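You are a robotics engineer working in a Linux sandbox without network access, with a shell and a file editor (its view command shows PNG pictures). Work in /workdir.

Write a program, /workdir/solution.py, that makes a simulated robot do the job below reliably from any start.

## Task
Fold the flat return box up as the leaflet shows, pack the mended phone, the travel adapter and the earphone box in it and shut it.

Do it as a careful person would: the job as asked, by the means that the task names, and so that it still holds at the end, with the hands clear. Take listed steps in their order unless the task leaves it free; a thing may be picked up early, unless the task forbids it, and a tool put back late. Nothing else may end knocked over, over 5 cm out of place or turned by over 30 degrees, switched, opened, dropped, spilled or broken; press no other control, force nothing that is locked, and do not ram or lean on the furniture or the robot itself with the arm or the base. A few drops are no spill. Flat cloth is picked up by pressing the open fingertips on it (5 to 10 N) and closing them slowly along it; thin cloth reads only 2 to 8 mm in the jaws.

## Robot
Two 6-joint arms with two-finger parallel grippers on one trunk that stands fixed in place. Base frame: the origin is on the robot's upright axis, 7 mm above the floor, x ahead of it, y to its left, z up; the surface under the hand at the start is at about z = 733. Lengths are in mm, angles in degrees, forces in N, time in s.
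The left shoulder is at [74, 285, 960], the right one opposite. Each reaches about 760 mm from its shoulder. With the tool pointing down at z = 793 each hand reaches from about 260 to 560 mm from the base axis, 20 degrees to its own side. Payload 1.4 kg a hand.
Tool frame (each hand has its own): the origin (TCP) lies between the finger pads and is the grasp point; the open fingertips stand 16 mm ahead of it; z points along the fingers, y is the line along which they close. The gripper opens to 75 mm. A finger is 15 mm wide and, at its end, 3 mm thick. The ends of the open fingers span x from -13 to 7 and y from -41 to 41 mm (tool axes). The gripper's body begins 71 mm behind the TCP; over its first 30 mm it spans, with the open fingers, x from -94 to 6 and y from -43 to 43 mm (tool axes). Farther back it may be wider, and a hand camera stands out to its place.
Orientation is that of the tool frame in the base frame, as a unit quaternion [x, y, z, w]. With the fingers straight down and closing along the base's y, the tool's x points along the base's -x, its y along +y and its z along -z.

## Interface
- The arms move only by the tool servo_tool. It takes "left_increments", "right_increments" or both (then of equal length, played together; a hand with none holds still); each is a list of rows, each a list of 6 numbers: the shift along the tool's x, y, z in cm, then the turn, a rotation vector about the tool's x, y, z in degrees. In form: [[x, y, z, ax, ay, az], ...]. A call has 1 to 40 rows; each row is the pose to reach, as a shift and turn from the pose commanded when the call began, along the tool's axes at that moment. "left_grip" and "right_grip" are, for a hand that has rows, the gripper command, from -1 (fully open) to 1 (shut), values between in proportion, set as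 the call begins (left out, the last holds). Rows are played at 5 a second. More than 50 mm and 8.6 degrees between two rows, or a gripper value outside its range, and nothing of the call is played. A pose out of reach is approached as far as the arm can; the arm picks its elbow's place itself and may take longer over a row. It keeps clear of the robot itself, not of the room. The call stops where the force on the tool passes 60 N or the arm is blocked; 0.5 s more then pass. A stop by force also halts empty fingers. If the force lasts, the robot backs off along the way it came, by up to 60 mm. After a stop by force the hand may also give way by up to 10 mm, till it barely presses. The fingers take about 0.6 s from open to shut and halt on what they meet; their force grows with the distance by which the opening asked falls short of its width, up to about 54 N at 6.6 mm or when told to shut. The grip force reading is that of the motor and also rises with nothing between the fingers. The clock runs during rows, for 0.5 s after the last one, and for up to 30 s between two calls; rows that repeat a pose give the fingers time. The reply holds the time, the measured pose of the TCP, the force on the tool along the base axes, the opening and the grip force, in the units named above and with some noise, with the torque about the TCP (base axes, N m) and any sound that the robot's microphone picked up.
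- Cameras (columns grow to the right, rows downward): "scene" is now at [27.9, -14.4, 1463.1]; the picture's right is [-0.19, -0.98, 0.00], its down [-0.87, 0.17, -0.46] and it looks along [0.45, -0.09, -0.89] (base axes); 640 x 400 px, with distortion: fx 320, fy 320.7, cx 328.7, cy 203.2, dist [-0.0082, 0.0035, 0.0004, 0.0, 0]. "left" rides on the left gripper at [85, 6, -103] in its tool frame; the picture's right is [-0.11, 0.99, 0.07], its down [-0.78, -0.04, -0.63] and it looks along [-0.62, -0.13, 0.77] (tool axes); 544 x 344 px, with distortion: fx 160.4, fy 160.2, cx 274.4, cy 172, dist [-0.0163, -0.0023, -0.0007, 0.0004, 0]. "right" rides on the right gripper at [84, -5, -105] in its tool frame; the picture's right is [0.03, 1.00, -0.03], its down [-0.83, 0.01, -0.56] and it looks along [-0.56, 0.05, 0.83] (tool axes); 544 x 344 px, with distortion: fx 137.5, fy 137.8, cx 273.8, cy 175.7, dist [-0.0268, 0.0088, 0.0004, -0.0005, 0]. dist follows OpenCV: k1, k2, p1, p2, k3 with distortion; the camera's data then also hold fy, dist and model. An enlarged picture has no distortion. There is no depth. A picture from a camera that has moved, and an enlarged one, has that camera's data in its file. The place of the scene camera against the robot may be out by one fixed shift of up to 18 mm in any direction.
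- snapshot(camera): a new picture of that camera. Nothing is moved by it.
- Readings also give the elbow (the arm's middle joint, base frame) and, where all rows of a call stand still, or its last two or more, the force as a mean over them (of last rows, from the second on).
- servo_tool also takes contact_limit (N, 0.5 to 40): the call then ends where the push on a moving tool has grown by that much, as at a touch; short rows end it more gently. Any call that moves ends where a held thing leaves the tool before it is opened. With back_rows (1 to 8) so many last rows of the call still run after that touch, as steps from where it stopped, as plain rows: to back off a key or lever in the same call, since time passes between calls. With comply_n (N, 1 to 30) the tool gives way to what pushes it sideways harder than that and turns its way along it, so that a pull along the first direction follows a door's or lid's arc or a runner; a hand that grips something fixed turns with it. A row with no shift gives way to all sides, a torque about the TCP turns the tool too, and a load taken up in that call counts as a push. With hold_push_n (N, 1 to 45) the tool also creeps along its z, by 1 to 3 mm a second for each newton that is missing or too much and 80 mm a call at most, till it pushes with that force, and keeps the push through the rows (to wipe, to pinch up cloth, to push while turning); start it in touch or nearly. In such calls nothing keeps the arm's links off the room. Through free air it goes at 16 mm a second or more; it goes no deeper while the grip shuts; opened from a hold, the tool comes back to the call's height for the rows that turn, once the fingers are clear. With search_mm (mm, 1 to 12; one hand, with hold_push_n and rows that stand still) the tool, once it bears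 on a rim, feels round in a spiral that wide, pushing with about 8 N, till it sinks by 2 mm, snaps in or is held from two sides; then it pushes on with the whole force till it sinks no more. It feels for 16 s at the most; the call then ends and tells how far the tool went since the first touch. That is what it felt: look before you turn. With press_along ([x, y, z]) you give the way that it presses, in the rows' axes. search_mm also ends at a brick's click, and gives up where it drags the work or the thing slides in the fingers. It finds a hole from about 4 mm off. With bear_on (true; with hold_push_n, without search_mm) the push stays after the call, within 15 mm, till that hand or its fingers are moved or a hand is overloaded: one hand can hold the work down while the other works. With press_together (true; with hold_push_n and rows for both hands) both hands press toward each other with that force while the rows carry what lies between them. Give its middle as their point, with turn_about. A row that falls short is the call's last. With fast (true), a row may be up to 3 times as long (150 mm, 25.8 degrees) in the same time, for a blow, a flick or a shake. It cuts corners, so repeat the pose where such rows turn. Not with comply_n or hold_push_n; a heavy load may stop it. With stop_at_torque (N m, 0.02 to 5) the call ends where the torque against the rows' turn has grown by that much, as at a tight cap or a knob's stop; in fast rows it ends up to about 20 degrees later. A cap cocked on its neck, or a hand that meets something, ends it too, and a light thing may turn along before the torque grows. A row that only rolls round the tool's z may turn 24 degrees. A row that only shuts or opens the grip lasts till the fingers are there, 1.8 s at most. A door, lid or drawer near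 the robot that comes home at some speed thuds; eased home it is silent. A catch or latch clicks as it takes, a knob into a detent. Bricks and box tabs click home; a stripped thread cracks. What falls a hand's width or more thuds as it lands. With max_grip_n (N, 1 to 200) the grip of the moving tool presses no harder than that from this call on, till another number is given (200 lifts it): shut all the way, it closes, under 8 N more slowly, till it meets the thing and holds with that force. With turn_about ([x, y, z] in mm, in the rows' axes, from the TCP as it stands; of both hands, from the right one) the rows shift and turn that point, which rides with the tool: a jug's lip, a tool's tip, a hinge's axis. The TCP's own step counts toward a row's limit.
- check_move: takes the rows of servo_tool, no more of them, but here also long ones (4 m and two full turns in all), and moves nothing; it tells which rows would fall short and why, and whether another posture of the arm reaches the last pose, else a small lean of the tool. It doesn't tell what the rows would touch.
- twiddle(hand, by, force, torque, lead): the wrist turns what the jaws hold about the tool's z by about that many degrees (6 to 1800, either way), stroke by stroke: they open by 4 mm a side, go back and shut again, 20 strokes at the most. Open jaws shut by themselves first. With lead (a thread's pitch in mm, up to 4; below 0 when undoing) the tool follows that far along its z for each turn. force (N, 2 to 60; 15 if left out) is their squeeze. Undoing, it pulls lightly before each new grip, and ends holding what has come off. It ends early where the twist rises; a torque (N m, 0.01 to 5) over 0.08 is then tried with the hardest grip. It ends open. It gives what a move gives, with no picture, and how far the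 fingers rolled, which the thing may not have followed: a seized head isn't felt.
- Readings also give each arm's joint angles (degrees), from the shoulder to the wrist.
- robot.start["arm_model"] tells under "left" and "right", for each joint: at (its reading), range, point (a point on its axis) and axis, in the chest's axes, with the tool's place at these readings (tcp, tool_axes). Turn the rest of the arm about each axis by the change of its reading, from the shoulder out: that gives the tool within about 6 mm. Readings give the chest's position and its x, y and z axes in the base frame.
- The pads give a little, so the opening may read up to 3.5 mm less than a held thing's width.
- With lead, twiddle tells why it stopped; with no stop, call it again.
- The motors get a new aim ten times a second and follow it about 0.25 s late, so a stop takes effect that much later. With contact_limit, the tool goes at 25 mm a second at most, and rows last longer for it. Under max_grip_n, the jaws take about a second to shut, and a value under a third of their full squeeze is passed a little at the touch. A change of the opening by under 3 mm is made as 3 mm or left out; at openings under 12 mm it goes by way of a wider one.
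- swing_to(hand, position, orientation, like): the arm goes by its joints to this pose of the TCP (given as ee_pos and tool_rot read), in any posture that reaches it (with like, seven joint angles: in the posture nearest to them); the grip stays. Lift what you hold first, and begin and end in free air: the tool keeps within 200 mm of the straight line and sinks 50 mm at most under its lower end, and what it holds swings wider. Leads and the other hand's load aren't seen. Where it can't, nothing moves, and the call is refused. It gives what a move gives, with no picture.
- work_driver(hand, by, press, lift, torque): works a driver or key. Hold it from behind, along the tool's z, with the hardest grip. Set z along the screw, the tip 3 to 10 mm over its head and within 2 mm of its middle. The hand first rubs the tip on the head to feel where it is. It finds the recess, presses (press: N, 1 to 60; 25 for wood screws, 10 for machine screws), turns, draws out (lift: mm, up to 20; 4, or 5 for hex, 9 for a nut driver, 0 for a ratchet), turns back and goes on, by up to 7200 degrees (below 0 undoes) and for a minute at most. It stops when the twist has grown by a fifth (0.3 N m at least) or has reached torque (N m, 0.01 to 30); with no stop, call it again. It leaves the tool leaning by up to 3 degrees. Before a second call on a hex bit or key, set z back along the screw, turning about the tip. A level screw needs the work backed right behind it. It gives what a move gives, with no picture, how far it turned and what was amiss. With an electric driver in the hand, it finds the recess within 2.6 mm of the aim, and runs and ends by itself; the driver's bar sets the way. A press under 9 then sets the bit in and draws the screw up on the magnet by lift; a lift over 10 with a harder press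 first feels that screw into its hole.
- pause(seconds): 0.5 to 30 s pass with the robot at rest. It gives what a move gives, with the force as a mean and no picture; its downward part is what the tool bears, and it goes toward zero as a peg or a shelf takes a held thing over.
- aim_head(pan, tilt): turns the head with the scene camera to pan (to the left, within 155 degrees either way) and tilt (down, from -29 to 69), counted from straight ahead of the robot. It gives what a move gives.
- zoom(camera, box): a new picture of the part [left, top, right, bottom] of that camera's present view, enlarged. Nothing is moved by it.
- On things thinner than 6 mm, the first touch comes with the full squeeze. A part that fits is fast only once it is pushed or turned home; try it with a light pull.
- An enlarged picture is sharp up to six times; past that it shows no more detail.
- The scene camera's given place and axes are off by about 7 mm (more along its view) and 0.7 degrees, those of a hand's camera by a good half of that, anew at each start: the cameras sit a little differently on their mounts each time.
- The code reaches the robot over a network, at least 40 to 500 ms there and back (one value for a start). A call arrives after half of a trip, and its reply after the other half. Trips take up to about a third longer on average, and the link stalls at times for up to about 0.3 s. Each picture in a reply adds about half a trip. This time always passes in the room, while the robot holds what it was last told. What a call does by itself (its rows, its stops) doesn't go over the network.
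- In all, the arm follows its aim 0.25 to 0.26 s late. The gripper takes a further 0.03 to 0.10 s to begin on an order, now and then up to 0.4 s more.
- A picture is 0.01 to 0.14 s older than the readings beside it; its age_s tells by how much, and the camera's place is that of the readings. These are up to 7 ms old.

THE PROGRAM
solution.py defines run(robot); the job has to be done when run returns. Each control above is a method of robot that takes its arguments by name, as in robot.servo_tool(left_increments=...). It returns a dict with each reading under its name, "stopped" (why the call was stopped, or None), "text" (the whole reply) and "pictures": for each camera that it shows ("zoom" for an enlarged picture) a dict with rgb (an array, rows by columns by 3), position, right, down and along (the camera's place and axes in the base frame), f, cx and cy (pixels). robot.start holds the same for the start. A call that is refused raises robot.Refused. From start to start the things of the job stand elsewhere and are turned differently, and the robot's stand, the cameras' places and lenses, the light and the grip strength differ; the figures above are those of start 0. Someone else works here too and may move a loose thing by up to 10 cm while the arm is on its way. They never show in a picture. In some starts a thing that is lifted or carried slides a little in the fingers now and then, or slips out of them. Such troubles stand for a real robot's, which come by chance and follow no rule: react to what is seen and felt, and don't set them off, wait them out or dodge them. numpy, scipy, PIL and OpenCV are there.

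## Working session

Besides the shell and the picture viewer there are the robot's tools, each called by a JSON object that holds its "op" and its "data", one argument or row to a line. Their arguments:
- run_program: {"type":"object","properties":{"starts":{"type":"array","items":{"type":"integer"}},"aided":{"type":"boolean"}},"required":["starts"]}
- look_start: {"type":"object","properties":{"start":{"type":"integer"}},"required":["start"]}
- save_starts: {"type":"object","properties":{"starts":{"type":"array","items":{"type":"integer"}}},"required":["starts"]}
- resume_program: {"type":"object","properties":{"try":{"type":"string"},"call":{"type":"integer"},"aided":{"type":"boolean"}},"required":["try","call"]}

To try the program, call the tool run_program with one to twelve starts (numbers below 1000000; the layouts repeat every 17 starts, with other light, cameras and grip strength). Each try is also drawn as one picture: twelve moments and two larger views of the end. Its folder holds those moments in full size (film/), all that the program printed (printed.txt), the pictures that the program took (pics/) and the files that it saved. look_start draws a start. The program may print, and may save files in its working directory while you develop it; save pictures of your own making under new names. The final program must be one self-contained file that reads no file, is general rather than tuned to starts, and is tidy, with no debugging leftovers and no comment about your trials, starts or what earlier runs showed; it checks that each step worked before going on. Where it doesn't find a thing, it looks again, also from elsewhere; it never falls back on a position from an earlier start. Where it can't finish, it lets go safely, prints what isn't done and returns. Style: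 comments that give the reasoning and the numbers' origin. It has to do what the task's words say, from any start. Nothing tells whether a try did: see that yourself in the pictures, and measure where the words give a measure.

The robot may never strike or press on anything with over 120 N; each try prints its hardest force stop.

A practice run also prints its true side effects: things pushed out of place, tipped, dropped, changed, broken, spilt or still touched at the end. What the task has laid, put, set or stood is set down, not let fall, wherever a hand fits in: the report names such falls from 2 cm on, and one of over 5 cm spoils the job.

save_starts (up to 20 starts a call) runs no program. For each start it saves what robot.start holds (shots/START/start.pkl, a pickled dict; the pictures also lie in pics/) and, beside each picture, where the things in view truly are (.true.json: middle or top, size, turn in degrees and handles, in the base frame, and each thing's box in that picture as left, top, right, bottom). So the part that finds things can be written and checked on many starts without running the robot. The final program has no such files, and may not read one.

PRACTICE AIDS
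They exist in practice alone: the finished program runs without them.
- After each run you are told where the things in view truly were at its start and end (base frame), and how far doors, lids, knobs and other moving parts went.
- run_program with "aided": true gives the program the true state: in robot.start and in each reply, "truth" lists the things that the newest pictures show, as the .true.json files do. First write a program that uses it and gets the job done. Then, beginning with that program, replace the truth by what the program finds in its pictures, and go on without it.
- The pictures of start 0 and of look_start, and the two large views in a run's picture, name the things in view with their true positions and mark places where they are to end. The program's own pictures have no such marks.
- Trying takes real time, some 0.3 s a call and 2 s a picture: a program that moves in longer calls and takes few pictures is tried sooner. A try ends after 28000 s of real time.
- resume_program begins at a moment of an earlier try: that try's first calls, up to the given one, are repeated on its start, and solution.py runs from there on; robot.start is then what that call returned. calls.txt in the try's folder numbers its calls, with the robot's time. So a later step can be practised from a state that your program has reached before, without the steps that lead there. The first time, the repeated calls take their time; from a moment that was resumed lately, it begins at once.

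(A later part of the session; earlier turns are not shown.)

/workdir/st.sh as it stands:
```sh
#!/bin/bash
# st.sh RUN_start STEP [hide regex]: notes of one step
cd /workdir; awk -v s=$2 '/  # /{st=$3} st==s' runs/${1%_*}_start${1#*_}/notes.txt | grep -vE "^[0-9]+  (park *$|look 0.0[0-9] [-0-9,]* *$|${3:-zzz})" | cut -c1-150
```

```bash
cd /workdir && cat src/arm.py src/model.py
```

```text
# ---------------------------------------------------------------- arms
DOWN = np.diag([-1.0, 1.0, -1.0])            # fingers straight down, closing along y
TIP = np.array([0.0, 0.0, 16.0])             # the fingertips in the tool frame
OPEN = 75.0
# The joints act as springs (N m per radian): a lead of J^T F / stiffness gives the force F within a fifth.
STIFFNESS = np.array([80, 80, 80, 10, 10, 10.0])
# Degrees by which a joint trails its aim through friction; first guess, refined from each free move.
FRICTION = np.array([0.3, 1.15, 0.9, 0.7, 0.55, 0.55])
# Expected size of the reading's errors: joint zeros (degrees), place of the arm's foot (mm), camera mount
# (mm, degrees) and sag (degrees per N m).
ERROR_SIZE = np.r_[[1, 1, 1, 4, 3, 3], [20] * 3, [3] * 3, [0.4] * 3, [0.01, 0.15, 0.15, 0.7, 1, 0.1]]
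ERROR_MEAN = np.r_[np.zeros(15), [0, 0.06, 0.05, 0.5, 0.9, 0]]


class Failed(Exception):
    """A step that could not be done."""


class Arm:
    """One arm: maps true poses to the motors' readings, and keeps track of what it was told."""

    adrift = False       # after a stop the commanded pose is known only to some millimetres

    def __init__(self, name, start):
        self.name = name
        self.sign = 1 if name == "left" else -1
        self.kin = Kinematics(start["arm_model"][name], np.array(start["chest position"]))
        self.errors = ERROR_MEAN.copy()
        self.sightings = []
        self.read(start)
        self.mount = inv(self.reading) @ View(start["pictures"][name]).given
        self.commanded = self.reading
        self.q_goal = self.q.copy()
        self.slide = np.zeros(6)             # -1..1: the way each joint last moved
        self.push = np.zeros(3)              # force that the fingertips are asked to exert
        self.trim = np.zeros(6)
        self.lag_sums = np.tile(np.diag([3.0, 6.0]), (6, 1, 1)), np.c_[3.0 * FRICTION, np.zeros(6)]

    def read(self, reply):
        self.reading = pose(Rotation.from_quat(reply[self.name + "_tool_rot"]).as_matrix(), reply[self.name + "_ee_pos"])
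        q = np.array(reply[self.name + "_joint angles"], float)[REAL]
        # The angles are rounded to 0.1 degrees; the position reading is finer.
        t, j = self.kin.jacobian(q)
        j = np.radians(j[:3])
        self.q = q + j.T @ np.linalg.solve(j @ j.T + 3 * np.eye(3), self.reading[:3, 3] - t[:3, 3])
        self.force = np.array(reply[self.name + "_force"], float)
        self.width = float(reply[self.name + "_width"])

    def gravity(self, q):
        """Rough torque of the arm's own weight on each joint (N m); only its shape matters."""
        t, p, a = self.kin.chain(q)
        centres = np.array([p[0], (p[1] + p[2]) / 2, (p[2] + p[3]) / 2, p[4], p[5], apply(t, (-44, 0, -95))])
        mass = np.array([0, 1.5, 1.0, 0.45, 0.4, 0.6])
        moment = np.cumsum((centres * mass[:, None])[::-1], 0)[::-1] - p * np.cumsum(mass[::-1])[::-1, None]
        return 0.00981 * (moment[:, 0] * a[:, 1] - moment[:, 1] * a[:, 0])

    def true_pose(self, q, errors=None, load=None):
        e = self.errors if errors is None else errors
        t = self.kin.forward(q + e[:6] + e[15:] * (self.gravity(q) if load is None else load))
        t[:3, 3] += e[6:9]
        return t

    def solve(self, target, near=None):
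        """Motor angles that truly put the tool at the target, or None."""
        near = self.q_goal if near is None else near
        q = self.kin.inverse(pose(target[:3, :3], target[:3, 3] - self.errors[6:9]), near + self.errors[:6])
        return None if q is None else q - self.errors[:6] - self.errors[15:] * self.gravity(q - self.errors[:6])

    def reach(self, target, near):
        """Like solve, but far out the fingers point outward as much as it takes to keep the elbow bent."""
        tip = apply(target, TIP)
        across = np.cross(tip - self.kin.point[0], EZ)
        for tilt in np.arange(0, 40, 1.5):
            q = self.solve(turn_about(across, tip, tilt) @ target, near)
            if q is not None and q[2] > 38:
                return q
        return None

    def margin(self, q):
        """Degrees to the nearest joint stop, by the reading or in truth."""
        return -90.0 if q is None else min(self.kin.margin(q), self.kin.margin(q + self.errors[:6]))

    @property
    def now(self):
        return self.true_pose(self.q)

    @property
    def goal(self):
        return self.true_pose(self.q_goal)

    def stay(self):
        """Take the place where the arm has come to rest as its goal."""
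        self.q_goal = self.q.copy()
        return self.now

    def camera(self, q):
        return self.true_pose(q) @ self.mount @ twist(self.errors[9:15])

    def lag(self):
        """Per joint: degrees lost to friction, and a constant lag."""
        return np.linalg.solve(self.lag_sums[0], self.lag_sums[1][..., None])[..., 0].T

    def friction_scale(self, q):
        """The shoulder's friction grows with its load, by about 8 percent per N m."""
        scale = np.ones(6)
        scale[1] = 1 + 0.08 * (abs(self.gravity(q)[1]) - 10)
        return scale

    def aim(self, q, push):
        """Take q as the next goal; returns the pose to command so that the arm gets there despite friction."""
        self.slide = np.clip(self.slide + (q - self.q_goal) / 0.15, -1, 1)
        self.q_goal, self.push = q, push
        t, j = self.kin.jacobian(q)
        torque = (j[:3].T @ push + j[3:].T @ np.cross(t[:3, :3] @ TIP, push)) / 1000
        friction, constant = self.lag()
        self.q_aim = q + friction * self.friction_scale(q) * self.slide + constant + self.trim \
            + np.degrees(torque / STIFFNESS)
        self.q_aim = np.clip(self.q_aim, self.kin.range[:, 0] + 0.7, self.kin.range[:, 1] - 0.7)
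        return self.kin.forward(self.q_aim)

    def learn_friction(self, moved):
        """After a move through free air, what the joints still lack is their friction."""
        x = np.c_[self.slide * self.friction_scale(self.q), np.ones(6)]
        use = moved & (np.abs(self.q - self.q_goal) < 1.2)
        self.lag_sums[0][use] += (x[:, :, None] * x[:, None, :])[use]
        self.lag_sums[1][use] += (x * (self.q_aim - self.q)[:, None])[use]

    def calibrate(self):
        """Fit the errors to all sightings (motor angles, true camera pose, its covariance)."""
        loads = [self.gravity(s[0]) for s in self.sightings]
        # The joints' play (about 0.7 mm, 0.15 degrees at the camera) adds to each picture's own uncertainty.
        play = np.diag([0.7] * 3 + [0.15] * 3) ** 2
        white = [np.linalg.inv(np.linalg.cholesky(s[2] + play)) for s in self.sightings]

        def residuals(z):
            e = ERROR_MEAN + z * ERROR_SIZE
            mount = self.mount @ twist(e[9:15])
            d = [inv(s[1]) @ self.true_pose(s[0], e, g) @ mount for s, g in zip(self.sightings, loads)]
            return np.array([w @ np.r_[t[:3, 3], np.degrees(cv2.Rodrigues(t[:3, :3])[0].ravel())] for w, t in zip(white, d)])

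        z = (self.errors - ERROR_MEAN) / ERROR_SIZE
        for turn in range(5):
            r = residuals(z)
            weight = np.repeat(1 / (1 + (r ** 2).sum(1) / (1e6 if turn < 2 else 30)), 6)
            j = np.stack([(residuals(z + 0.01 * e) - r).ravel() / 0.01 for e in np.eye(len(z))], 1)
            z = z - np.linalg.solve(j.T @ (j * weight[:, None]) + np.eye(len(z)), j.T @ (weight * r.ravel()) + z)
        self.errors = ERROR_MEAN + z * ERROR_SIZE
        return np.sqrt((residuals(z) ** 2).mean(1))


class Rig:
    """Both arms and the cameras."""

    carrying = False

    def __init__(self, robot):
        self.robot = robot
        self.left, self.right = Arm("left", robot.start), Arm("right", robot.start)
        self.arms = (self.left, self.right)
        self.heard = ""

    def other(self, arm):
        return self.right if arm is self.left else self.left

    def take(self, reply):
        for arm in self.arms:
            arm.read(reply)
        self.heard += " ".join(line for line in reply["text"].splitlines() if "sound" in line or "hear" in line)

    def play(self, aims, grips=None, **options):
        """Send one commanded pose per row for each arm named."""
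        while aims:
            count = min(40, max(len(rows) for rows in aims.values()))
            call = dict(options)
            for arm, rows in aims.items():
                rows = (rows + rows[-1:] * count)[:count]
                steps = [inv(arm.commanded) @ t for t in rows]
                call[arm.name + "_increments"] = [np.r_[t[:3, 3] / 10, np.degrees(rotvec_of(t[:3, :3]))].tolist() for t in steps]
                if grips and arm in grips:
                    call[arm.name + "_grip"] = float(np.clip(1 - 2 * grips[arm] / OPEN, -1, 1))
                if any(d > 48 or a > 8.3 for d, a in map(gap, [arm.commanded] + rows, rows)):
                    call["fast"] = True      # friction leads that change sign can lengthen a row
                arm.commanded = rows[-1]
            reply = self.robot.servo_tool(**call)
            self.take(reply)
            if not reply["stopped"] and not any("out of reach" in key for key in reply):
                aims = {arm: rows[count:] for arm, rows in aims.items() if len(rows) > count}
                continue
            # Any stop makes both arms take their measured poses as their commands.
            self.left.adrift = self.right.adrift = True
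            if "left the tool" in str(reply["stopped"]) and not self.carrying:
                # Card that only slid between the jaws counts as a lost load: go on from that row.
                row = int((re.findall(r"row (\d+)", reply["stopped"]) or [count])[0]) - 1
                rest = {arm: aims.get(arm, [])[row:] or [arm.commanded] for arm in self.arms}
                aims = {arm: [blend(arm.reading, rows[0], s) for s in (0.25, 0.5, 0.75)] + rows for arm, rows in rest.items()}
                for arm in self.arms:
                    arm.commanded = arm.reading
                continue
            self.robot.note("STOP", reply["stopped"], [reply[k] for k in reply if "out of reach" in k])  # DEV
            for arm in self.arms:
                arm.commanded, arm.q_goal, arm.push = arm.reading, arm.q.copy(), np.zeros(3)
            raise Failed(f"a move was cut short: {reply['stopped'] or 'out of reach'}")

    def move(self, paths, speed=110.0, push=None, grip=None, dwell=0, free=False, **options):
        """Move arms through true poses at so many mm/s. paths, push and grip are dicts by arm.

        push is one force, or one for each pose of the path; it stays until another is given.
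        """
        aims, moved = {}, {}
        for arm, path in paths.items():
            path = [path] if isinstance(path, np.ndarray) else list(path)
            forces = np.broadcast_to(np.asarray((push or {}).get(arm, arm.push), float), (len(path), 3))
            rows, a, fa, q = [], arm.goal, arm.push, arm.q_goal
            for b, fb in zip(path, forces):
                distance, angle = gap(a, b)
                n = max(1, int(np.ceil(max(distance / (speed / 5), angle / 5, np.linalg.norm(fb - fa) / 4) - 0.01)))
                steps = np.arange(1.0, n + 1)
                if b is path[-1] and distance / n > 12:      # the soft arm overshoots a sudden halt
                    steps = np.r_[steps[:-1], n - 0.5, n - 0.2, n - 0.06, n]
                for s in steps / n:
                    q = arm.reach(blend(a, b, s), q)
                    # On the way, a joint may wait at its stop; the roll may fall a tenth short, since it doesn't move the tips.
                    if q is None or arm.kin.margin(q * (1, 1, 1, 1, 1, 0.9)) < (0 if s == 1 else -20):
                        raise Failed(f"the {arm.name} arm cannot reach a pose")
                    rows.append((q, fa + (fb - fa) * s))
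                a, fa = b, fb
            aims[arm] = rows
        for arm, rows in aims.items():
            track = np.array([arm.q_goal] + [r[0] for r in rows])
            arm.trim = np.where(np.abs(track - track[0]).max(0) > 2, 0, arm.trim)
            last = track[-1] - track[max(0, len(track) - 4)]
            moved[arm] = (np.abs(last) > 1) & ((track[-1] - track[-2]) * np.sign(last) > 0.2)
            aims[arm] = [arm.aim(*r) for r in rows + rows[-1:] * dwell]
        self.play(aims, grip, **options)
        if free:
            for arm in aims:
                arm.learn_friction(moved[arm])

    def insist(self, arms, extra, axes=(1, 1, 1)):
        """Push up to 5 N harder along the axes until the fingertips are at their goals; extra keeps what was added."""
        for _ in range(2):
            lack = {arm: (apply(arm.goal, TIP) - apply(arm.now, TIP)) * axes for arm in arms}
            if max(map(np.linalg.norm, lack.values())) < 4:
                return
            more = {arm: np.clip(extra[arm] + 0.2 * lack[arm], -5, 5) for arm in arms}      # an arm gives 0.28 N a mm
            self.move({arm: arm.goal for arm in arms}, push={arm: arm.push + more[arm] - extra[arm] for arm in arms}, dwell=1)
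            extra.update(more)

    def settle(self, arm, within=1.5):
        """In free air: nudge the joints that rest off their goal."""
        for _ in range(3):
            if np.linalg.norm(apply(arm.now, TIP) - apply(arm.goal, TIP)) < within:
                return
            lack = arm.q_goal - arm.q
            off = np.abs(lack) > np.array([0.1, 0.1, 0.12, 0.25, 0.25, 0.5])
            same = off & (np.sign(lack) == arm.slide)
            arm.trim = np.where(same, np.clip(arm.trim + lack, -1, 1), np.where(off, 0, arm.trim))
            arm.slide = np.where(off, np.sign(lack), arm.slide)
            # A joint at rest holds half as much again as a sliding one: one row of extra lead breaks it loose.
            kick = 0.5 * FRICTION * arm.slide * off
            last = arm.aim(arm.q_goal, arm.push)
            self.play({arm: [arm.kin.forward(arm.q_aim + kick), last, last]})

    def hand_view(self, arm, box=None):
        """A picture of the hand's camera, placed by the calibrated arm."""
        if box is None:
            view = View(self.robot.snapshot(camera=arm.name)["pictures"][arm.name])
        else:
            view = View(self.robot.zoom(camera=arm.name, box=box)["pictures"]["zoom"])
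        q = arm.kin.inverse(view.given @ inv(arm.mount), arm.q)
        view.q = arm.q if q is None else q
        view.pose = arm.camera(view.q)
        return view

    def anchor(self, arm):
        """In free air: rows are relative, so restate the commanded pose by the one call that takes it whole."""
        try:
            self.take(self.robot.swing_to(hand=arm.name, position=arm.commanded[:3, 3].tolist(), like=np.insert(arm.q, 2, 0).tolist(),
                                          orientation=Rotation.from_matrix(arm.commanded[:3, :3]).as_quat().tolist()))
            arm.adrift = False
        except self.robot.Refused:
            self.robot.note("ANCHOR REFUSED")  # DEV
            pass


# ---------------------------------------------------------------- the box
# Box frame: origin on the table under the middle of the floor panel, x toward the lid, y to the left, z up.
# The die-cut (mm) was measured in enlarged pictures of the flat blank.
CARD = 3.0
HALF_X, HALF_Y, WALL = 71.5, 91.5, 49.2


def _both_halves(points):
    return points + [(x, -y) for x, y in points[::-1]]


def _panels():
    """name: (parent, a point of the crease, the axis of the fold, the flat outline counter-clockwise)."""
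    p = {"floor": (None, None, None, _both_halves([(71.5, 91.5), (-71.5, 91.5)])),
         "front": ("floor", (-71.5, 0), EY, _both_halves([(-71.5, 92.8), (-120.7, 92.8)])),
         "top": ("front", (-120.7, 0), EY, _both_halves([(-120.7, 88.6), (-127.4, 88.6)])),
         "inner": ("top", (-127.4, 0), EY, _both_halves([(-127.4, 88.6), (-174.3, 85.6), (-174.3, 67.5), (-177.3, 65.5),
                                                         (-177.3, 35), (-174.3, 33)])),
         "back": ("floor", (71.5, 0), -EY, _both_halves([(121, 91.5), (71.5, 91.5)])),
         "lid": ("back", (121, 0), -EY, _both_halves([(253.5, 87.2), (121, 87.2)])),
         "flap": ("lid", (253.5, 0), -EY, _both_halves([(293.5, 72), (253.5, 82)]))}
    for s, side in ((1, "left"), (-1, "right")):
        def half(points):
            return [(x, s * y) for x, y in points][::s]
        p[side + " side"] = ("floor", (0, s * 91.5), s * EX, half([(68.5, 91.5), (68.5, 140.6), (-68.5, 140.6), (-68.5, 91.5)]))
        p[side + " front ear"] = (side + " side", (-68.3, 0), EY,
                                  half([(-68.3, 94.7), (-68.3, 138.5), (-108.3, 138.5), (-128, 128.3), (-128, 94.7)]))
        p[side + " back ear"] = (side + " side", (68.3, 0), -EY,
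                                 half([(125.3, 94.8), (125.3, 128.4), (105.7, 138.5), (68.3, 138.5), (68.3, 94.8)]))
        p[side + " wing"] = ("lid", (0, s * 87.2), s * EX,
                             half([(247.3, 87.2), (232.5, 127.7), (172.4, 127.7), (156.6, 120), (143.7, 111.5), (135, 103.5),
                                   (129, 94.5), (127.5, 87.2)]))
    return p


PANELS = _panels()
FOLDS = [n for n in PANELS if n != "floor"]
SLOTS = [[(-67, y0), (-67, y1), (-62.3, y1), (-62.3, y0)] for y0, y1 in ((32, 68.6), (-68.6, -32))]


def panel_poses(angles):
    """Each panel's motion from its place in the flat blank, in the box frame.

    "rock" folds the back crease the other way round: the tray tips up and the back wall stays where it is.
    """
    out = {}
    for name, (parent, point, axis, _) in PANELS.items():
        if parent is None:
            out[name] = turn_about(EY, (HALF_X, 0, CARD / 2), angles.get("rock", 0.0))
        else:
            fold = turn_about(axis, (*point, CARD / 2), angles.get(name, 0.0))
            out[name] = fold if name == "back" else out[parent] @ fold
    return out


def _cut_edges(spacing=4.0):
    """Points along the cut edges of each panel, with their outward normals."""
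    out = {}
    outlines = {n: np.array(v[3], np.float32) for n, v in PANELS.items()}
    for name, outline in outlines.items():
        rows = []
        for k, loop in enumerate([outline] + ([np.array(s) for s in SLOTS] if name == "floor" else [])):
            for a, b in zip(loop, np.roll(loop, -1, 0)):
                length = np.linalg.norm(b - a)
                normal = np.array([b[1] - a[1], a[0] - b[0]]) / length
                count = int((length - 3) / spacing)
                for i in range(count):
                    p = a + (b - a) * (0.5 + (i - (count - 1) / 2) * spacing / length)
                    probe = tuple(float(v) for v in p + 0.8 * normal)
                    if k or all(cv2.pointPolygonTest(o, probe, False) < 0 for o in outlines.values()):
                        rows.append([*p, CARD / 2, *normal, 0])
        out[name] = np.array(rows).reshape(-1, 6)
    return out


CUT_EDGES = _cut_edges()
CORNERS = {name: np.array([(*p, z) for p in panel[3] for z in (0, CARD)]) for name, panel in PANELS.items()}

# Sizes (mm) are those in the pictures and vary by some percent; the adapter's is that of its body.
# share: the part of its outline that shows its colour. squeeze: N, least for the light carton.
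Item = namedtuple("Item", "name size colour share squeeze pins match")
PHONE = Item("phone", (111, 46, 17), "blue", 0.25, 22, 0, 1.5)
ADAPTER = Item("travel adapter", (51, 36, 22), "white", 0.6, 22, 21, 1.8)
EARPHONES = Item("earphone box", (64, 44, 20), "orange", 0.6, 10, 0, 1.5)
```

```bash
cd /workdir && cat src/worker.py src/dev.py
```

```text
# ---------------------------------------------------------------- looking, and moves that all steps use
HOLD = 36.0          # N on the card: with a friction of 0.45 on the table it withstands the prying finger
NO_PUSH = np.zeros(3)
# Poses for pictures of the blank, spread like those of the folding: fingertip (mm from the box), heading, leans.
SURVEY_POSES = [((-20, 20, 90), 180, 0, 0), ((-30, 110, 70), 180, 0, 35), ((-70, 60, 70), 120, -25, 10), ((20, 30, 70), 240, 10, 10),
                ((-40, -50, 70), 160, -10, 20), ((60, 100, 80), 210, 5, -5), ((-80, 20, 60), 170, -18, 0), ((110, 30, 70), 100, -10, 30)]


def attitude(heading, lean_x=0.0, lean_y=0.0, sign=1):
    """Tool axes with the camera side toward heading and the hand leaning toward +x, +y; sign -1 mirrors in y."""
    return rotv(np.radians([-sign * lean_y, lean_x, 0])) @ rot(EZ, sign * (heading - 180)) @ DOWN


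def tip_at(axes, point, tip=TIP):
    """The tool pose that puts its point tip at a point."""
    return pose(axes, np.asarray(point, float) - axes @ np.asarray(tip, float))


class Worker:
    """Knows where the box is and how far each crease is folded."""

    def __init__(self, robot):
        self.robot, self.rig = robot, Rig(robot)
        self.box = flat_pose(430, -50, 740, 0)       # the middle of the search
        self.angles = dict.fromkeys(FOLDS + ["rock"], 0.0)
        self.scene_error = np.eye(4)
        self.palettes = {}
        self.overview = self.table = self.held = None

    def scene(self):
        self.overview = View(self.robot.snapshot(camera="scene")["pictures"]["scene"])
        self.overview.pose = self.overview.given @ self.scene_error
        self.palettes["scene"] = palette(self.overview, self.box[2, 3])
        return Sight(self.overview, *self.palettes["scene"])

    def zoom(self, points, margin):
        """An enlarged scene picture of these points and so many mm around them."""
        pixels = self.overview.project(np.reshape(points, (-1, 1, 3)) + margin * np.r_[np.eye(3), -np.eye(3)]).reshape(-1, 2)
        size = self.overview.size
        corners = np.r_[np.clip(pixels.min(0), 0, size - 40), np.clip(pixels.max(0), 40, size)]
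        view = View(self.robot.zoom(camera="scene", box=[int(c) for c in corners])["pictures"]["zoom"])
        view.pose = view.given @ self.scene_error
        return Sight(view, *self.palettes["scene"])

    def hand_sight(self, arm):
        return Sight(self.rig.hand_view(arm), *self.palettes[arm.name])

    def corners(self, angles):
        return np.vstack([apply(self.box @ t, CORNERS[name]) for name, t in panel_poses(angles).items()])

    def rise(self, name):
        """How high a panel reaches over the table."""
        return apply(panel_poses(self.angles)[name], CORNERS[name])[:, 2].max()

    def look(self, arm=None, folds=None):
        """Find the box anew, and the folds given as name: (least, expected, most).

        From above a fold hardly shows, so the camera of a free hand beside it helps. If the model doesn't fit, the box
        may have been moved, or else another fold has changed.
        """
        folds = folds or {}
        guess = {**self.angles, **{name: f[1] for name, f in folds.items()}}
        asked = {name: f[::2] for name, f in folds.items()}
        worked = {name: (-50 if "ear" in name else 0, 125) for name in FOLDS if self.angles[name]}
        close = [self.hand_sight(arm)] if arm else []
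        for shift, turn, free in ((20, 8, asked), (140, 50, asked), (140, 50, {**worked, **asked})):
            scene = self.zoom(self.corners(guess), shift + 10)
            _, box, angles = fit_box([scene] + close, self.box, guess, free, shift, turn)
            self.saw(scene, close, box, angles, {n: (f[0], guess[n], f[1]) for n, f in free.items()}, guess)  # DEV
            if scene.misfit(box, angles) < 0.12:
                self.box, self.angles = box, angles
                return angles
        raise Failed("the box does not look as it should")

    def find_blank(self):
        """Find the flat blank. Its known size and level lie also correct the scene camera and give the table's height."""
        self.park(*self.rig.arms)
        for pan, tilt in ((-4, 61), (20, 58), (-28, 58)):
            self.rig.take(self.robot.aim_head(pan=pan, tilt=tilt))
            sight = self.scene()
            fits = [fit_box([sight], flat_pose(430, 8 * pan, self.box[2, 3], yaw), {}, {}, 220, 55) for yaw in (0, 90, 180, 270)]
            self.box = max(fits, key=lambda fit: fit[0])[1]
            if sight.misfit(self.box, {}) > 0.25:
                continue
            view = self.zoom(self.corners({}), 25).view
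            found = locate_camera(view, inv(self.box) @ view.pose)
            if found:
                seen = view.given @ inv(found[0])
                self.box = flat_pose(*seen[:3, 3], yaw_of(seen))
                self.scene_error = inv(view.given) @ self.box @ found[0]
                sight.view.pose = sight.view.given @ self.scene_error
                self.table = Table(sight, self.box)
                self.zero()  # DEV
                return
        raise Failed("the flat box is not to be seen")

    def calibrate(self, poses):
        """Learn each arm's reading errors from its camera's pictures of the flat blank."""
        before = self.box
        for arm in self.rig.arms:
            arm.sightings, misses = [], []
            for point, *turn in poses:
                target = tip_at(attitude(*turn, arm.sign), self.box[:3, 3] + np.multiply(point, (1, arm.sign, 1)))
                if not self.can_reach(arm, target):
                    continue
                self.rig.move({arm: target}, speed=160, dwell=2, free=True)
                view = self.rig.hand_view(arm)
                camera = inv(self.box) @ view.pose
                found = locate_camera(view, aim_at_blank(view, camera) if len(arm.sightings) < 3 else camera)
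                if found:
                    self.palettes.setdefault(arm.name, palette(view, self.box[2, 3]))
                    arm.sightings.append((view.q, self.box @ found[0], found[1]))
                    misses = arm.calibrate()
            self.robot.note(arm.name, np.array(misses), arm.errors[:9])  # DEV
            self.park(arm)
            if np.sum(np.less(misses, 3)) < len(poses) / 2:          # in standard deviations
                raise Failed(f"the {arm.name} hand's pictures of the flat box don't agree")
        self.look()
        if gap(before, self.box)[0] > 4:
            raise Failed("the flat box moved while it was measured")

    @property
    def facing(self):
        """1 if the lid points away from the robot, -1 if the box lies the other way round."""
        return 1 if self.box[0, 0] >= 0 else -1

    @property
    def frame(self):
        """The box frame, turned half round if need be: the two sides are alike either way."""
        return self.box @ np.diag([self.facing, self.facing, 1, 1])

    def side_of(self, arm):
        return "left side" if arm.sign == self.facing else "right side"

    def at(self, axes, point, tip=TIP):
        """Like tip_at, with axes and point in the box frame."""
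        return self.frame @ tip_at(axes, point, tip)

    def along(self, vector):
        return self.frame[:3, :3] @ np.asarray(vector, float)

    def tip(self, arm):
        return apply(inv(self.frame) @ arm.now, TIP)

    @staticmethod
    def can_reach(arm, target):
        """Within the joints' ranges, and with camera and wrist off the shoulder plate (x under 145, z about 885)."""
        parts = apply(target, [(90, 0, -122), (-44, 0, -165)])
        clear = np.hypot(np.maximum(parts[:, 0] - 145, 0), parts[:, 2] - 885) > (50, 85)
        return clear.all() and arm.margin(arm.reach(target, arm.q_goal)) > 5

    def is_at(self, place, within_x, within_y, within_yaw):
        off = inv(place) @ self.box
        return abs(off[0, 3]) < within_x and abs(off[1, 3]) < within_y and abs(yaw_of(off)) < within_yaw

    @staticmethod
    def on_side(arm, angle, radius, outside=3.0, x=0.0, crease=HALF_Y):
        """A point of a side or wing on the arm's side of the box, folded up by an angle."""
        return (x, arm.sign * crease, CARD / 2) + rot(EX, arm.sign * angle) @ (0, arm.sign * radius, -outside)

    def raised(self, tool, height):
        return shifted(tool, EZ * max(0.0, self.box[2, 3] + height - apply(tool, TIP)[2]))

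    def travel(self, targets, height=90.0, grip=None):
        """Up, across with the fingertips at least so high over the table, and down to the targets."""
        paths = {arm: [self.raised(arm.goal, height), self.raised(target, height), target] for arm, target in targets.items()}
        for arm, path in paths.items():
            if gap(*path[:2])[1] > 130:          # the short way round might lead past the wrist's stop
                path.insert(1, pose(attitude(160, -5, 10, arm.sign), (path[0][:3, 3] + path[1][:3, 3]) / 2))
        self.rig.move(paths, speed=160, push=dict.fromkeys(targets, NO_PUSH),
                      grip=None if grip is None else dict.fromkeys(targets, grip), dwell=1)

    def park(self, *arms):
        """Out of the scene camera's view of the table, by a way that keeps each hand off its own upper arm."""
        parked = {arm: pose(attitude(195, sign=arm.sign), (250, arm.sign * 375, 930)) for arm in arms}
        paths = {}
        for arm, target in parked.items():
            if gap(arm.goal, target)[0] > 30:
                up = self.raised(arm.goal, 120)
                paths[arm] = [up, shifted(blend(up, target, 0.4), max(0.0, 340 - up[0, 3]) * EX), target]
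        self.rig.move(paths, speed=180, push=dict.fromkeys(arms, NO_PUSH))
        # Only out here can the jaws shut without catching anything.
        self.rig.move({arm: arm.goal for arm in arms if arm.width > 3}, grip=dict.fromkeys(arms, 0), dwell=3)
        self.say("park")  # DEV

    def let_up(self, arm, by=(0, 0, 30)):
        """Take the push off where the hand is, then move away."""
        if self.held and self.held[0] is arm:
            self.held = None
        here = arm.stay()
        self.rig.move({arm: [here, shifted(here, self.along(by))]}, push={arm: NO_PUSH}, speed=70)
        if arm.adrift:
            self.rig.anchor(arm)

    def release(self):
        if self.held:
            self.let_up(self.held[0], (0, 0, 50))

    def back_off(self):
        """After trouble: both hands let go and draw back upward, the higher one first."""
        rig, arms = self.rig, sorted(self.rig.arms, key=lambda arm: -self.tip(arm)[2])
        # A raised lid follows the hand that holds it, and comes to lie over a hand behind the tray.
        at_lid = [arm for arm in arms if self.angles["back"] > 25 and abs(self.tip(arm)[1]) < 100]
        on_lid = [arm for arm in at_lid if self.tip(arm)[2] > 40]
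        with suppress(Failed):
            rig.move({arm: arm.stay() for arm in arms}, push=dict.fromkeys(arms, NO_PUSH),
                     grip={arm: OPEN if arm in on_lid else arm.width + 20 for arm in arms}, dwell=4, max_grip_n=200)
        for aside, arm in product((0, 30, 60), arms):          # aside, if the trunk or the other hand is in the way
            x, y, z = self.tip(arm)
            lack = (235 if arm in on_lid else 125) - z
            with suppress(Failed):
                if arm in at_lid and x > HALF_X and z < 40:
                    self.let_up(arm, (15, 160 * arm.sign - y, 10))
                if lack > 15 or arm.adrift:
                    self.let_up(arm, (aside * (arm.now[0, 3] < 330), aside * arm.sign, np.clip(lack, 0, 35 if aside == 30 else 200)))

    def hold(self, arm, x, y, *turn):
        """Pin the card down with shut fingertips, the hand leaning out of the other's way."""
        if self.held != (arm, x, y):
            self.release()
            other = self.rig.other(arm)
            self.travel({arm: self.at(attitude(*turn, arm.sign), (x, arm.sign * y, 30)),
                         other: self.at(attitude(180, 0, 15, other.sign), (max(x - 60, -20), other.sign * 170, 90))}, grip=0)
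            self.pin(arm, x, y, *turn)
            self.look()
            if np.linalg.norm(self.tip(arm) - (x, arm.sign * y, 0)) > 22:
                raise Failed("the finger does not pin the card where it should")

    def bring(self, x, borne):
        """Carry the box by a raised side to the place for the next step, unless it is there."""
        for _ in range(4):
            # A box that lies the wrong way round takes two turns: the wrist rolls 130 degrees.
            to = self.table.station(x, borne, 0 if self.facing > 0 else -50)
            if self.is_at(to, 12, 25, 6):
                return
            arm = self.rig.left if -90 < yaw_of(self.box) < -15 else self.rig.right
            angle = self.angles[self.side_of(arm)]
            grasp = self.at(attitude(180, 0, 90 - angle, arm.sign), self.on_side(arm, angle, 29, 0))
            self.release()
            self.park(self.rig.other(arm))
            self.travel({arm: shifted(grasp, 35 * EZ)}, grip=40)
            self.rig.move({arm: grasp}, speed=60, dwell=1)
            self.rig.move({arm: grasp}, grip={arm: 0}, dwell=5, max_grip_n=20)
            self.say("pinch", arm)  # DEV
            # It turns about the middle of the whole sheet, and then high enough to pass over the items.
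            middle, held = pose(p=(58, 0, 0)), inv(self.box) @ arm.now
            lift = (38 if gap(self.box, to)[1] > 20 else 6) * EZ
            path = [shifted(blend(self.box @ middle, to @ middle, s) @ inv(middle) @ held, lift) for s in np.linspace(0, 1, 7)]
            self.box = to
            self.rig.move({arm: path + [to @ held]}, speed=70, dwell=1)
            self.say("brought", arm)  # DEV
            self.rig.move({arm: arm.goal}, grip={arm: 30}, dwell=3, max_grip_n=200)
            self.park(arm)
            self.look(None, {name: (0, self.angles[name], 100) for name in FOLDS if "side" in name})

    def pin(self, arm, x, y, *turn, against=0.0):
        """Come down on the card and bear on it, while the other hand pushes toward this one with so many N."""
        other = self.rig.other(arm)
        self.rig.move({arm: self.at(attitude(*turn, arm.sign), (x, arm.sign * y, 0))}, speed=45)
        self.rig.move({arm: arm.now, other: [other.goal] * 9}, dwell=1,
                      push={arm: HOLD * self.along((0, -0.2 * arm.sign, -1)),
                            other: np.linspace(NO_PUSH, self.along((0, against * arm.sign, 0)), 9)})
        self.held = (arm, x, y)
        self.say("hold", arm)  # DEV

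import pickle, time, traceback, base64, zlib, io, sys
DRY=FINE=False; TRIES=3; LAST=99
class Rec:
    """dev only: records calls"""
    def __init__(s, robot):
        s.r=robot; s.start=robot.start; s.Refused=robot.Refused; s.log=[]; s.truth={}; s.upd(robot.start); s.txt=[]; s.n=0; s.looks=[]; s.said=''
    def upd(s,r):
        s.seen=set()
        for t in r.get('truth') or []:
            n=t['name'].replace('flat return box ','').replace('flat return box','box'); s.truth[n]=t; s.seen.add(n)
    def __getattr__(s,n):
        f=getattr(s.r,n)
        def g(**k):
            s.n+=1; r=f(**k); s.log.append((n,k,{k:v for k,v in r.items() if k!='pictures'},s.n)); s.upd(r); return r
        return g
    def note(s,*a):
        s.txt.append('%d '%s.n+' '.join(str(np.round(x,1).tolist()).replace(' ','') if isinstance(x,(np.ndarray,float)) else str(x) for x in a))
    def save(s):
        pickle.dump(s.log,open('log.pkl','wb')); pickle.dump(s.looks,open('looks.pkl','wb')); open('notes.txt','w').write('\n'.join(s.txt)+'\n')
TN={'front':'front wall','top':'wall top','inner':'inner wall','back':'back wall','flap':'lid flap','left wing':'left lid wing','right wing':'right lid wing','phone':'mended phone'}
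I=lambda v:','.join('%d'%round(x) for x in v)
ab=lambda n:''.join(w[0] for w in n.split()) if ' ' in n else n
def boxT(J,raw=False):
    b=J.robot.truth['box']; R=rot(EZ,b['yaw']+90); t=np.radians(b['tilt']); T=pose(R,np.array(b['centre'])-R@[71.5*(1-np.cos(t)),0,1.5+71.5*np.sin(t)])
    return T if raw else J.W@T
def trueA(J):
    T=J.robot.truth; A={n:T[TN.get(n,n)]['now'] for n in FOLDS if TN.get(n,n) in T}; A['rock']=T['box']['tilt']; A['back']=A.get('back',0)-A['rock']; return A
def _zero(J):
    if 'box' in J.robot.truth: J.W=J.box@inv(boxT(J,1)); J.robot.note('blank',I(J.box[:3,3]),int(yaw_of(J.box)),'off',I(J.box[:3,3]-boxT(J,1)[:3,3]))
def _say(J,tag,a=None):
    G=J.rig; x=[]
    if hasattr(J,'W'):
        d=inv(J.box)@boxT(J); A=trueA(J); old=J.__dict__.setdefault('_old',{}); ch={n:v for n,v in A.items() if abs(v-old.get(n,0))>2}; old.update(ch)
        off=np.r_[d[:2,3],yaw_of(d)]; x=['%s=%.0f'%(ab(n),v) for n,v in ch.items()]+(['BOX '+I(off)] if abs(off).max()>2.5 else [])
        for it in(PHONE,ADAPTER,EARPHONES):
            t=J.robot.truth.get(TN.get(it.name,it.name))
            if t:
                if np.abs(np.subtract(t['centre'],old.setdefault(it.name,t['centre']))).max()>1: x.append('%s@%s y%d t%d'%(ab(it.name),I(apply(inv(boxT(J,1)),t['centre'])),t['yaw']-yaw_of(boxT(J,1)),t['tilt'])); old[it.name]=t['centre']
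    J.robot.note(' '+tag,*([a.name[0],I(J.tip(a)),'F',I(J.box[:3,:3].T@a.force)]+['w%.0f'%a.width]*int(a.width>1) if a else []),*x,G.heard[J.__dict__.get('_h',0):]); J._h=len(G.heard)
def _saw(J,scene,close,box,angles,folds,guess):
    R=J.robot; aided=hasattr(J,'W'); A=trueA(J) if aided else {}; d=inv(boxT(J) if aided else J.box)@box
    R.looks.append(dict(n=R.n,views=[(s.view.given,s.view.pose) for s in [scene]+close],pal=dict(J.palettes),box0=J.box,guess=guess,folds=folds,box=box,angles=angles,T=boxT(J) if aided else None,A=A))
    bad=aided and (max(abs(d[0,3]),abs(d[1,3]),2*abs(yaw_of(d)))>3 or any(abs(angles[n]-A.get(n,0))>9 for n in folds))
    R.note('LOOK!' if bad else ' look','%.2f'%scene.misfit(box,angles),I([*d[:2,3],yaw_of(d)]),*['%s %.0f'%(ab(n),angles[n])+('/%.0f'%A[n] if n in A else '') for n in folds])
def _spotted(J,tag,item,match,place):
    t=J.robot.truth.get(TN.get(item.name,item.name))
    J.robot.note(' '+tag,ab(item.name),'%.2f'%match,I([*apply(inv(place)@J.W,t['centre'])[:2],(yaw_of(place)-t['yaw']+90)%180-90]) if t else I([*(inv(J.box)@place)[:2,3],yaw_of(inv(J.box)@place)]))
def _trouble(J):
    J.robot.note('AT',*[f.name+':%d'%f.lineno for f in traceback.extract_tb(sys.exc_info()[2])[1:]])
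Worker.say=_say; Worker.saw=_saw; Worker.zero=_zero; Worker.spotted=_spotted; Worker.trouble=_trouble
def freeze(J,i):
    class P(pickle.Pickler):
        def persistent_id(s,o):
            if o is J.robot: return 'robot'
            if isinstance(o,type) and globals().get(o.__name__) is o and o.__name__!='Rotation': return o.__name__
            if isinstance(o,np.ndarray) and o.size>200000: return 'none'
    f=io.BytesIO(); P(f).dump((J,i,J.robot.n,J.robot.truth)); open('ck_%02d_%d.txt'%(i,J.robot.n),'w').write('\nSTATE=%r\n'%base64.b64encode(zlib.compress(f.getvalue())))
def thaw(robot,state):
    class U(pickle.Unpickler):
        def persistent_load(s,n): return robot if n=='robot' else globals().get(n)
    J,i,robot.n,T=U(io.BytesIO(zlib.decompress(base64.b64decode(state)))).load(); robot.truth={**T,**robot.truth}; J.table.z=J.box[2,3]; return J,i
def main(robot):
    J,first=thaw(robot,STATE) if 'STATE' in globals() else (Job(robot),0)
    for i,(what,*step) in list(enumerate(J.steps()))[first:]:
        if i>first: freeze(J,i)
        if i>LAST: break
        robot.note(' #',i,step[0].__name__,I([*J.box[:2,3],yaw_of(J.box)]))
        if J.persist(*step): robot.note('GAVE UP',i,what); break
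    else: robot.note('DONE')
    J.release(); J.park(*J.rig.arms); J.zoom(J.box[:3,3]+(30,0,30),180); J.say('end')
def run(robot):
    R=Rec(robot)
    try: main(R)
    except Exception:
        e=sys.exc_info(); R.note('EXC %r '%e[1]+' '.join(f.name+':%d'%f.lineno for f in traceback.extract_tb(e[2])))
    R.save()
```

```bash
cd /workdir && ./st.sh 085_34 7 "open|bear|bitten" | head -70; echo; ./st.sh 084_36 7 "open|bear|bitten" | head -40
```

```text
142  # 7 front_up 428,-1,3
146  hold r 11,3,-5 F 2,-6,30 
153  lift l -184,57,8 F -12,1,-1 w13 top=2 inner=2 
160  lift l -184,55,8 F -12,1,0 w13 
161  lift l -141,57,84 F -5,2,1 w14 front=42 top=14 inner=13 
163  let go l -162,58,95 F 1,-1,-1 w14 front=15 top=-0 inner=0 
165 LOOK! 0.01 0,-1,0 front 10/15 top 10/-0
169  hold r 19,-43,-5 F 0,-4,30 
172  front up l -93,53,75 F -2,0,-2 front=72 top=6 inner=5 ls=90 
173  roll l -97,54,76 F -1,0,-1 w30 front=82 
174  roll l -98,55,75 F -4,2,-1 w64 front=90 lfe=90 rfe=90 
175  roll l -87,55,73 F -6,1,2 w64 top=18 inner=12 
176  roll l -74,56,62 F -4,0,3 w64 top=49 
177  roll l -68,56,47 F -5,0,4 w64 top=79 
178  roll l -56,58,35 F -2,0,4 w58 top=97 
179  roll l -49,58,29 F -3,1,7 w44 inner=22 
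180  roll l -55,57,26 F -6,1,8 w32 inner=42 
181  roll l -61,56,27 F -6,1,6 w22 inner=60 
182  squeeze l -61,55,27 F -3,2,6 w21 
183  held l -64,55,27 F 1,1,4 w19 inner=63 
187  press r -65,-53,47 F 1,1,14 
188  press r -68,-55,44 F -1,0,28 
189  press r -71,-56,38 F 0,1,40 
190  loose l -64,56,28 F 1,-2,1 w20 
191  pressed r -70,-59,61 F 0,0,-2 
192  squeeze l -45,51,36 F -4,0,7 w17 top=90 inner=70 rock=3 BOX 18,-6,1 
193  held l -52,51,28 F 3,0,3 w17 rock=0 BOX 16,-5,0 
195  press r -67,-56,42 F 0,0,11 inner=72 BOX 16,-5,0 
196  press r -69,-58,40 F -1,1,25 BOX 16,-5,0 
197  press r -73,-60,34 F 0,1,38 BOX 16,-5,0 
198  loose l -50,51,31 F 1,0,1 w18 front=88 top=86 BOX 16,-5,0 
199  pressed r -75,-59,59 F 0,0,-2 rs=90 BOX 16,-5,0 
200  squeeze l -39,48,39 F -5,1,6 w14 inner=82 rock=4 BOX 26,-9,0 
201  held l -49,48,32 F 3,-1,5 w14 top=81 inner=86 rock=1 BOX 21,-8,0 
203  press r -61,-52,46 F 0,-1,11 BOX 21,-8,0 
204  press r -62,-53,44 F -1,-1,26 BOX 21,-8,0 
205  press r -66,-56,37 F -1,0,37 BOX 21,-7,0 
206 STOP stopped in row 5 (right hand): the force on the tool passed its limit at 62 N (the readings are from after the stop); the commanded pose is n
207 AT front_up:1146 click_home:1683 move:759 play:727
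212 AGAIN front_up a move was cut short: stopped in row 5 (right hand): the force on the tool passed its limit at 62 N (the readings are from after th
215  hold r 18,-40,-5 F 1,-6,31 front=52 top=56 inner=51 lfe=87 rfe=88 BOX 24,-8,2 
216 LOOK! 0.05 -5,1,-1
216 AT front_up:1143 hold:1037
219 AGAIN front_up the finger does not pin the card where it should
221  park BOX 6,-1,1 
224  pinch r -2,-93,26 F -2,-1,0 w2 BOX 6,-2,0 
225  brought r -2,-94,26 F -1,0,2 w2 BOX 7,-6,0 
228  park BOX 7,-6,0 
229  look 0.01 0,0,0 ls 90/90 rs 90/90
232  hold r 17,-39,-6 F 1,-4,31 
235  front up l -45,53,50 F -1,0,1 w72 front=81 
236  roll l -50,54,49 F -3,-1,-2 w48 front=90 lfe=90 rfe=90 
237  roll l -59,59,29 F -4,-1,1 w58 front=66 
238  roll l -71,61,20 F -6,0,6 w50 front=58 top=34 inner=87 rfe=88 
239  roll l -68,61,20 F -6,1,6 w50 front=65 top=31 inner=90 lfe=96 
240  roll l -68,60,21 F -4,1,2 w50 lfe=88 
241  squeeze l -69,59,21 F 0,0,3 w50 
242  held l -73,58,20 F 1,0,3 w50 front=59 top=36 inner=86 
246  press r -65,-53,47 F 0,0,13 
247  press r -68,-56,43 F 0,0,26 
248  press r -71,-57,38 F 1,2,39 
249  loose l -74,58,21 F 1,0,-1 w50 top=33 inner=89 
250  pressed r -71,-59,60 F 0,-1,-1 
251  squeeze l -46,53,27 F -1,0,0 w50 front=57 BOX 28,-6,-1 
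252  held l -63,57,20 F 3,-2,2 w50 top=36 inner=86 BOX 14,1,-1 
254  press r -66,-53,47 F -1,1,12 BOX 14,1,0 
255  press r -68,-55,43 F -1,-1,28 BOX 14,1,0 
256  press r -71,-57,38 F -1,1,39 BOX 14,1,0 
257  loose l -62,57,20 F 1,0,-2 w50 top=33 inner=89 BOX 14,1,0 
258  pressed r -72,-56,63 F 0,0,-1 BOX 14,1,0 

142  # 7 front_up 439,-22,2
144  park ls=89 
147  pinch r 0,-93,28 F -1,0,2 w2 
148  brought r 0,-92,30 F -1,0,2 w2 back=-3 rs=87 
151  park back=-0 
152  look 0.01 2,-1,0 ls 89/89 rs 87/87
155  hold r 13,-24,-7 F 1,-5,29 
162  lift l -182,60,9 F -11,1,0 w13 top=4 inner=4 
169  lift l -178,59,8 F -11,-1,0 w13 top=3 inner=3 
170  lift l -129,59,87 F -4,2,3 w14 front=46 top=14 inner=13 
172  let go l -155,64,96 F 2,-1,0 w14 front=18 top=0 inner=0 
174  look 0.01 -1,-2,0 front 17/18 top 7/0
176  front up l -94,54,72 F -3,1,-1 front=70 top=6 inner=5 
177  roll l -98,55,74 F -3,0,-2 w30 front=80 
178  roll l -98,55,74 F -4,2,-1 w64 front=90 rfe=90 
179  roll l -88,55,72 F -7,1,1 w64 top=16 inner=12 
180  roll l -74,55,60 F -6,1,3 w64 top=51 
181  roll l -65,56,47 F -3,-1,4 w64 top=78 
182  roll l -52,59,30 F -3,0,4 w58 top=94 inner=17 rs=90 
183  roll l -49,61,22 F -2,0,5 w45 top=98 inner=30 
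184  roll l -54,62,10 F -2,1,5 w32 inner=53 
185  roll l -57,61,9 F -5,0,5 w25 inner=62 
186  roll l -60,61,11 F -4,-3,4 w18 top=76 inner=92 
189  above r -69,-50,64 F -1,0,0 top=70 inner=109 
191  press r -67,-50,52 F 0,-1,14 
192  press r -68,-51,49 F 1,1,23 
193  press r -71,-53,42 F 0,-1,30 
194  press r -72,-53,40 F 1,1,42 
195  pressed r -71,-54,69 F 0,1,-1 
198  off l -67,60,113 F 0,0,-1 w40 
201 LOOK! 0.01 -1,-1,-1 ls 89/89 lfe 86/90 rs 90/90 rfe 85/90 front 95/90 top 84/70 inner 89/109
```

```bash
cd /workdir && for r in 084_37 084_39 ; do ./st.sh $r 7 "open|bear|bitten|lift" | head -30; echo; done; ls runs | tail -30 | tr '\n' ' '; ls runs/085_start34 runs/085_start34/film
```

```text
142  # 7 front_up 429,-11,0
147  pinch r 0,-91,29 F 0,0,2 w2 
148  brought r -1,-92,29 F -2,-2,2 w2 BOX -4,-2,0 
151  park BOX -4,-2,0 
152  look 0.01 1,1,0 ls 93/91 rs 91/92
155  hold r 14,-22,-1 F -2,-7,30 
172  let go l -144,61,97 F 0,-2,0 w14 front=18 top=0 inner=0 BOX 10,-7,-3 
174 LOOK! 0.01 -1,1,0 front 12/18 top 13/0
176  front up l -94,52,73 F -3,1,-2 front=71 top=5 inner=4 
177  roll l -98,53,75 F -2,-1,-3 w30 front=80 
178  roll l -99,53,73 F -2,1,0 w64 front=90 
179  roll l -89,54,73 F -5,1,1 w63 top=14 inner=11 
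180  roll l -75,54,63 F -6,-1,3 w64 top=45 
181  roll l -70,55,48 F -6,-1,4 w64 top=77 
182  roll l -66,55,36 F -5,-1,8 w58 top=99 inner=14 
183  roll l -49,58,26 F -1,0,4 w46 inner=22 
185  roll l -55,58,23 F -5,1,11 w31 inner=42 
186  roll l -58,58,22 F -6,1,12 w22 inner=57 
187  roll l -60,58,23 F -4,1,11 w18 top=90 inner=71 
191  above r -69,-50,67 F 0,-1,0 top=74 inner=97 BOX 10,1,0 
193  press r -68,-53,48 F -1,0,12 inner=100 BOX 10,1,0 
194  press r -68,-54,47 F -1,0,23 top=72 BOX 10,1,0 
195  press r -72,-57,41 F -1,-1,30 inner=102 BOX 10,1,0 
196  press r -72,-58,39 F 0,-2,41 BOX 10,1,0 
197  pressed r -70,-57,69 F 0,0,-1 BOX 10,1,0 
201  off l -57,54,115 F 0,-1,0 w40 front=52 top=57 inner=62 BOX 18,8,-3 
203  park BOX 18,8,-3 
204  look 0.03 2,1,1 ls 91/91 lfe 89/89 rs 91/91 rfe 87/89 front 50/52 top 58/57 inner 63/62
204 AGAIN front_up it did not hold
207  pinch r -1,-90,29 F 0,0,1 w2 BOX -3,-2,0 

142  # 7 front_up 424,-16,0
144  park ls=89 
147  pinch r 0,-94,28 F -1,0,1 w2 
148  brought r -1,-95,28 F -1,1,2 w2 BOX -3,-2,0 
151  park BOX -3,-2,0 
152  look 0.01 1,-1,1 ls 89/89 rs 89/89
155  hold r 11,-20,-2 F 3,-4,26 
172  let go l -147,64,92 F 2,-1,1 w14 front=16 top=-0 inner=0 BOX 9,-9,-4 
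174 LOOK! 0.01 -1,0,0 front 11/16 top 10/-0
176  front up l -99,53,72 F -3,1,1 front=64 top=10 inner=7 
177  roll l -99,53,74 F -2,0,-2 w30 front=77 
178  roll l -98,53,74 F -3,2,0 w64 front=89 
179  roll l -86,53,73 F -7,1,2 w64 top=17 inner=12 
180  roll l -73,53,63 F -4,0,3 w64 top=44 
181  roll l -66,54,48 F -4,-1,5 w64 top=72 
182  roll l -59,56,34 F -3,-1,5 w58 top=96 
183  roll l -50,57,26 F -2,-1,5 w44 top=98 inner=23 
185  roll l -55,58,22 F -3,0,8 w32 inner=39 
187  roll l -59,58,20 F -5,0,9 w21 inner=59 
188  roll l -61,57,21 F -3,0,9 w19 top=94 inner=67 
192  above r -69,-52,67 F 0,0,1 top=87 inner=76 
194  press r -70,-53,50 F 0,-1,12 inner=79 
195  press r -71,-54,48 F 1,-1,22 top=85 
196  press r -76,-57,42 F 2,0,29 inner=81 
197  press r -77,-57,39 F 3,3,39 
198  pressed r -75,-58,69 F -1,0,-1 top=81 inner=86 
202  off l -62,55,112 F 1,0,0 w39 front=52 top=57 inner=51 BOX 16,8,-3 
204  park BOX 16,8,-3 
205 LOOK! 0.01 -1,-1,1 ls 89/89 lfe 82/88 rs 89/89 rfe 93/88 front 53/52 top 48/57 inner 56/51
205 AGAIN front_up it did not hold

068_start21 069_start21 070_start21 071_start21 072_start21 073_start21 074_start34 074_start35 074_start37 074_start39 074_start40 074_start41 074_start42 074_start43 075_start21 076_start21 077_start21 078_start21 079_start21 080_start21 081_start21 082_start21 083_start21 084_start34 084_start35 084_start36 084_start37 084_start39 084_start40 085_start34 runs/085_start34:
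calls.txt
film
film.png
log.pkl
looks.pkl
notes.txt
pics
printed.txt
solution.py

runs/085_start34/film:
00_0s.png
01_29s.png
02_59s.png
03_82s.png
04_112s.png
05_154s.png
06_209s.png
07_271s.png
08_350s.png
09_441s.png
10_574s.png
11_678s.png
```

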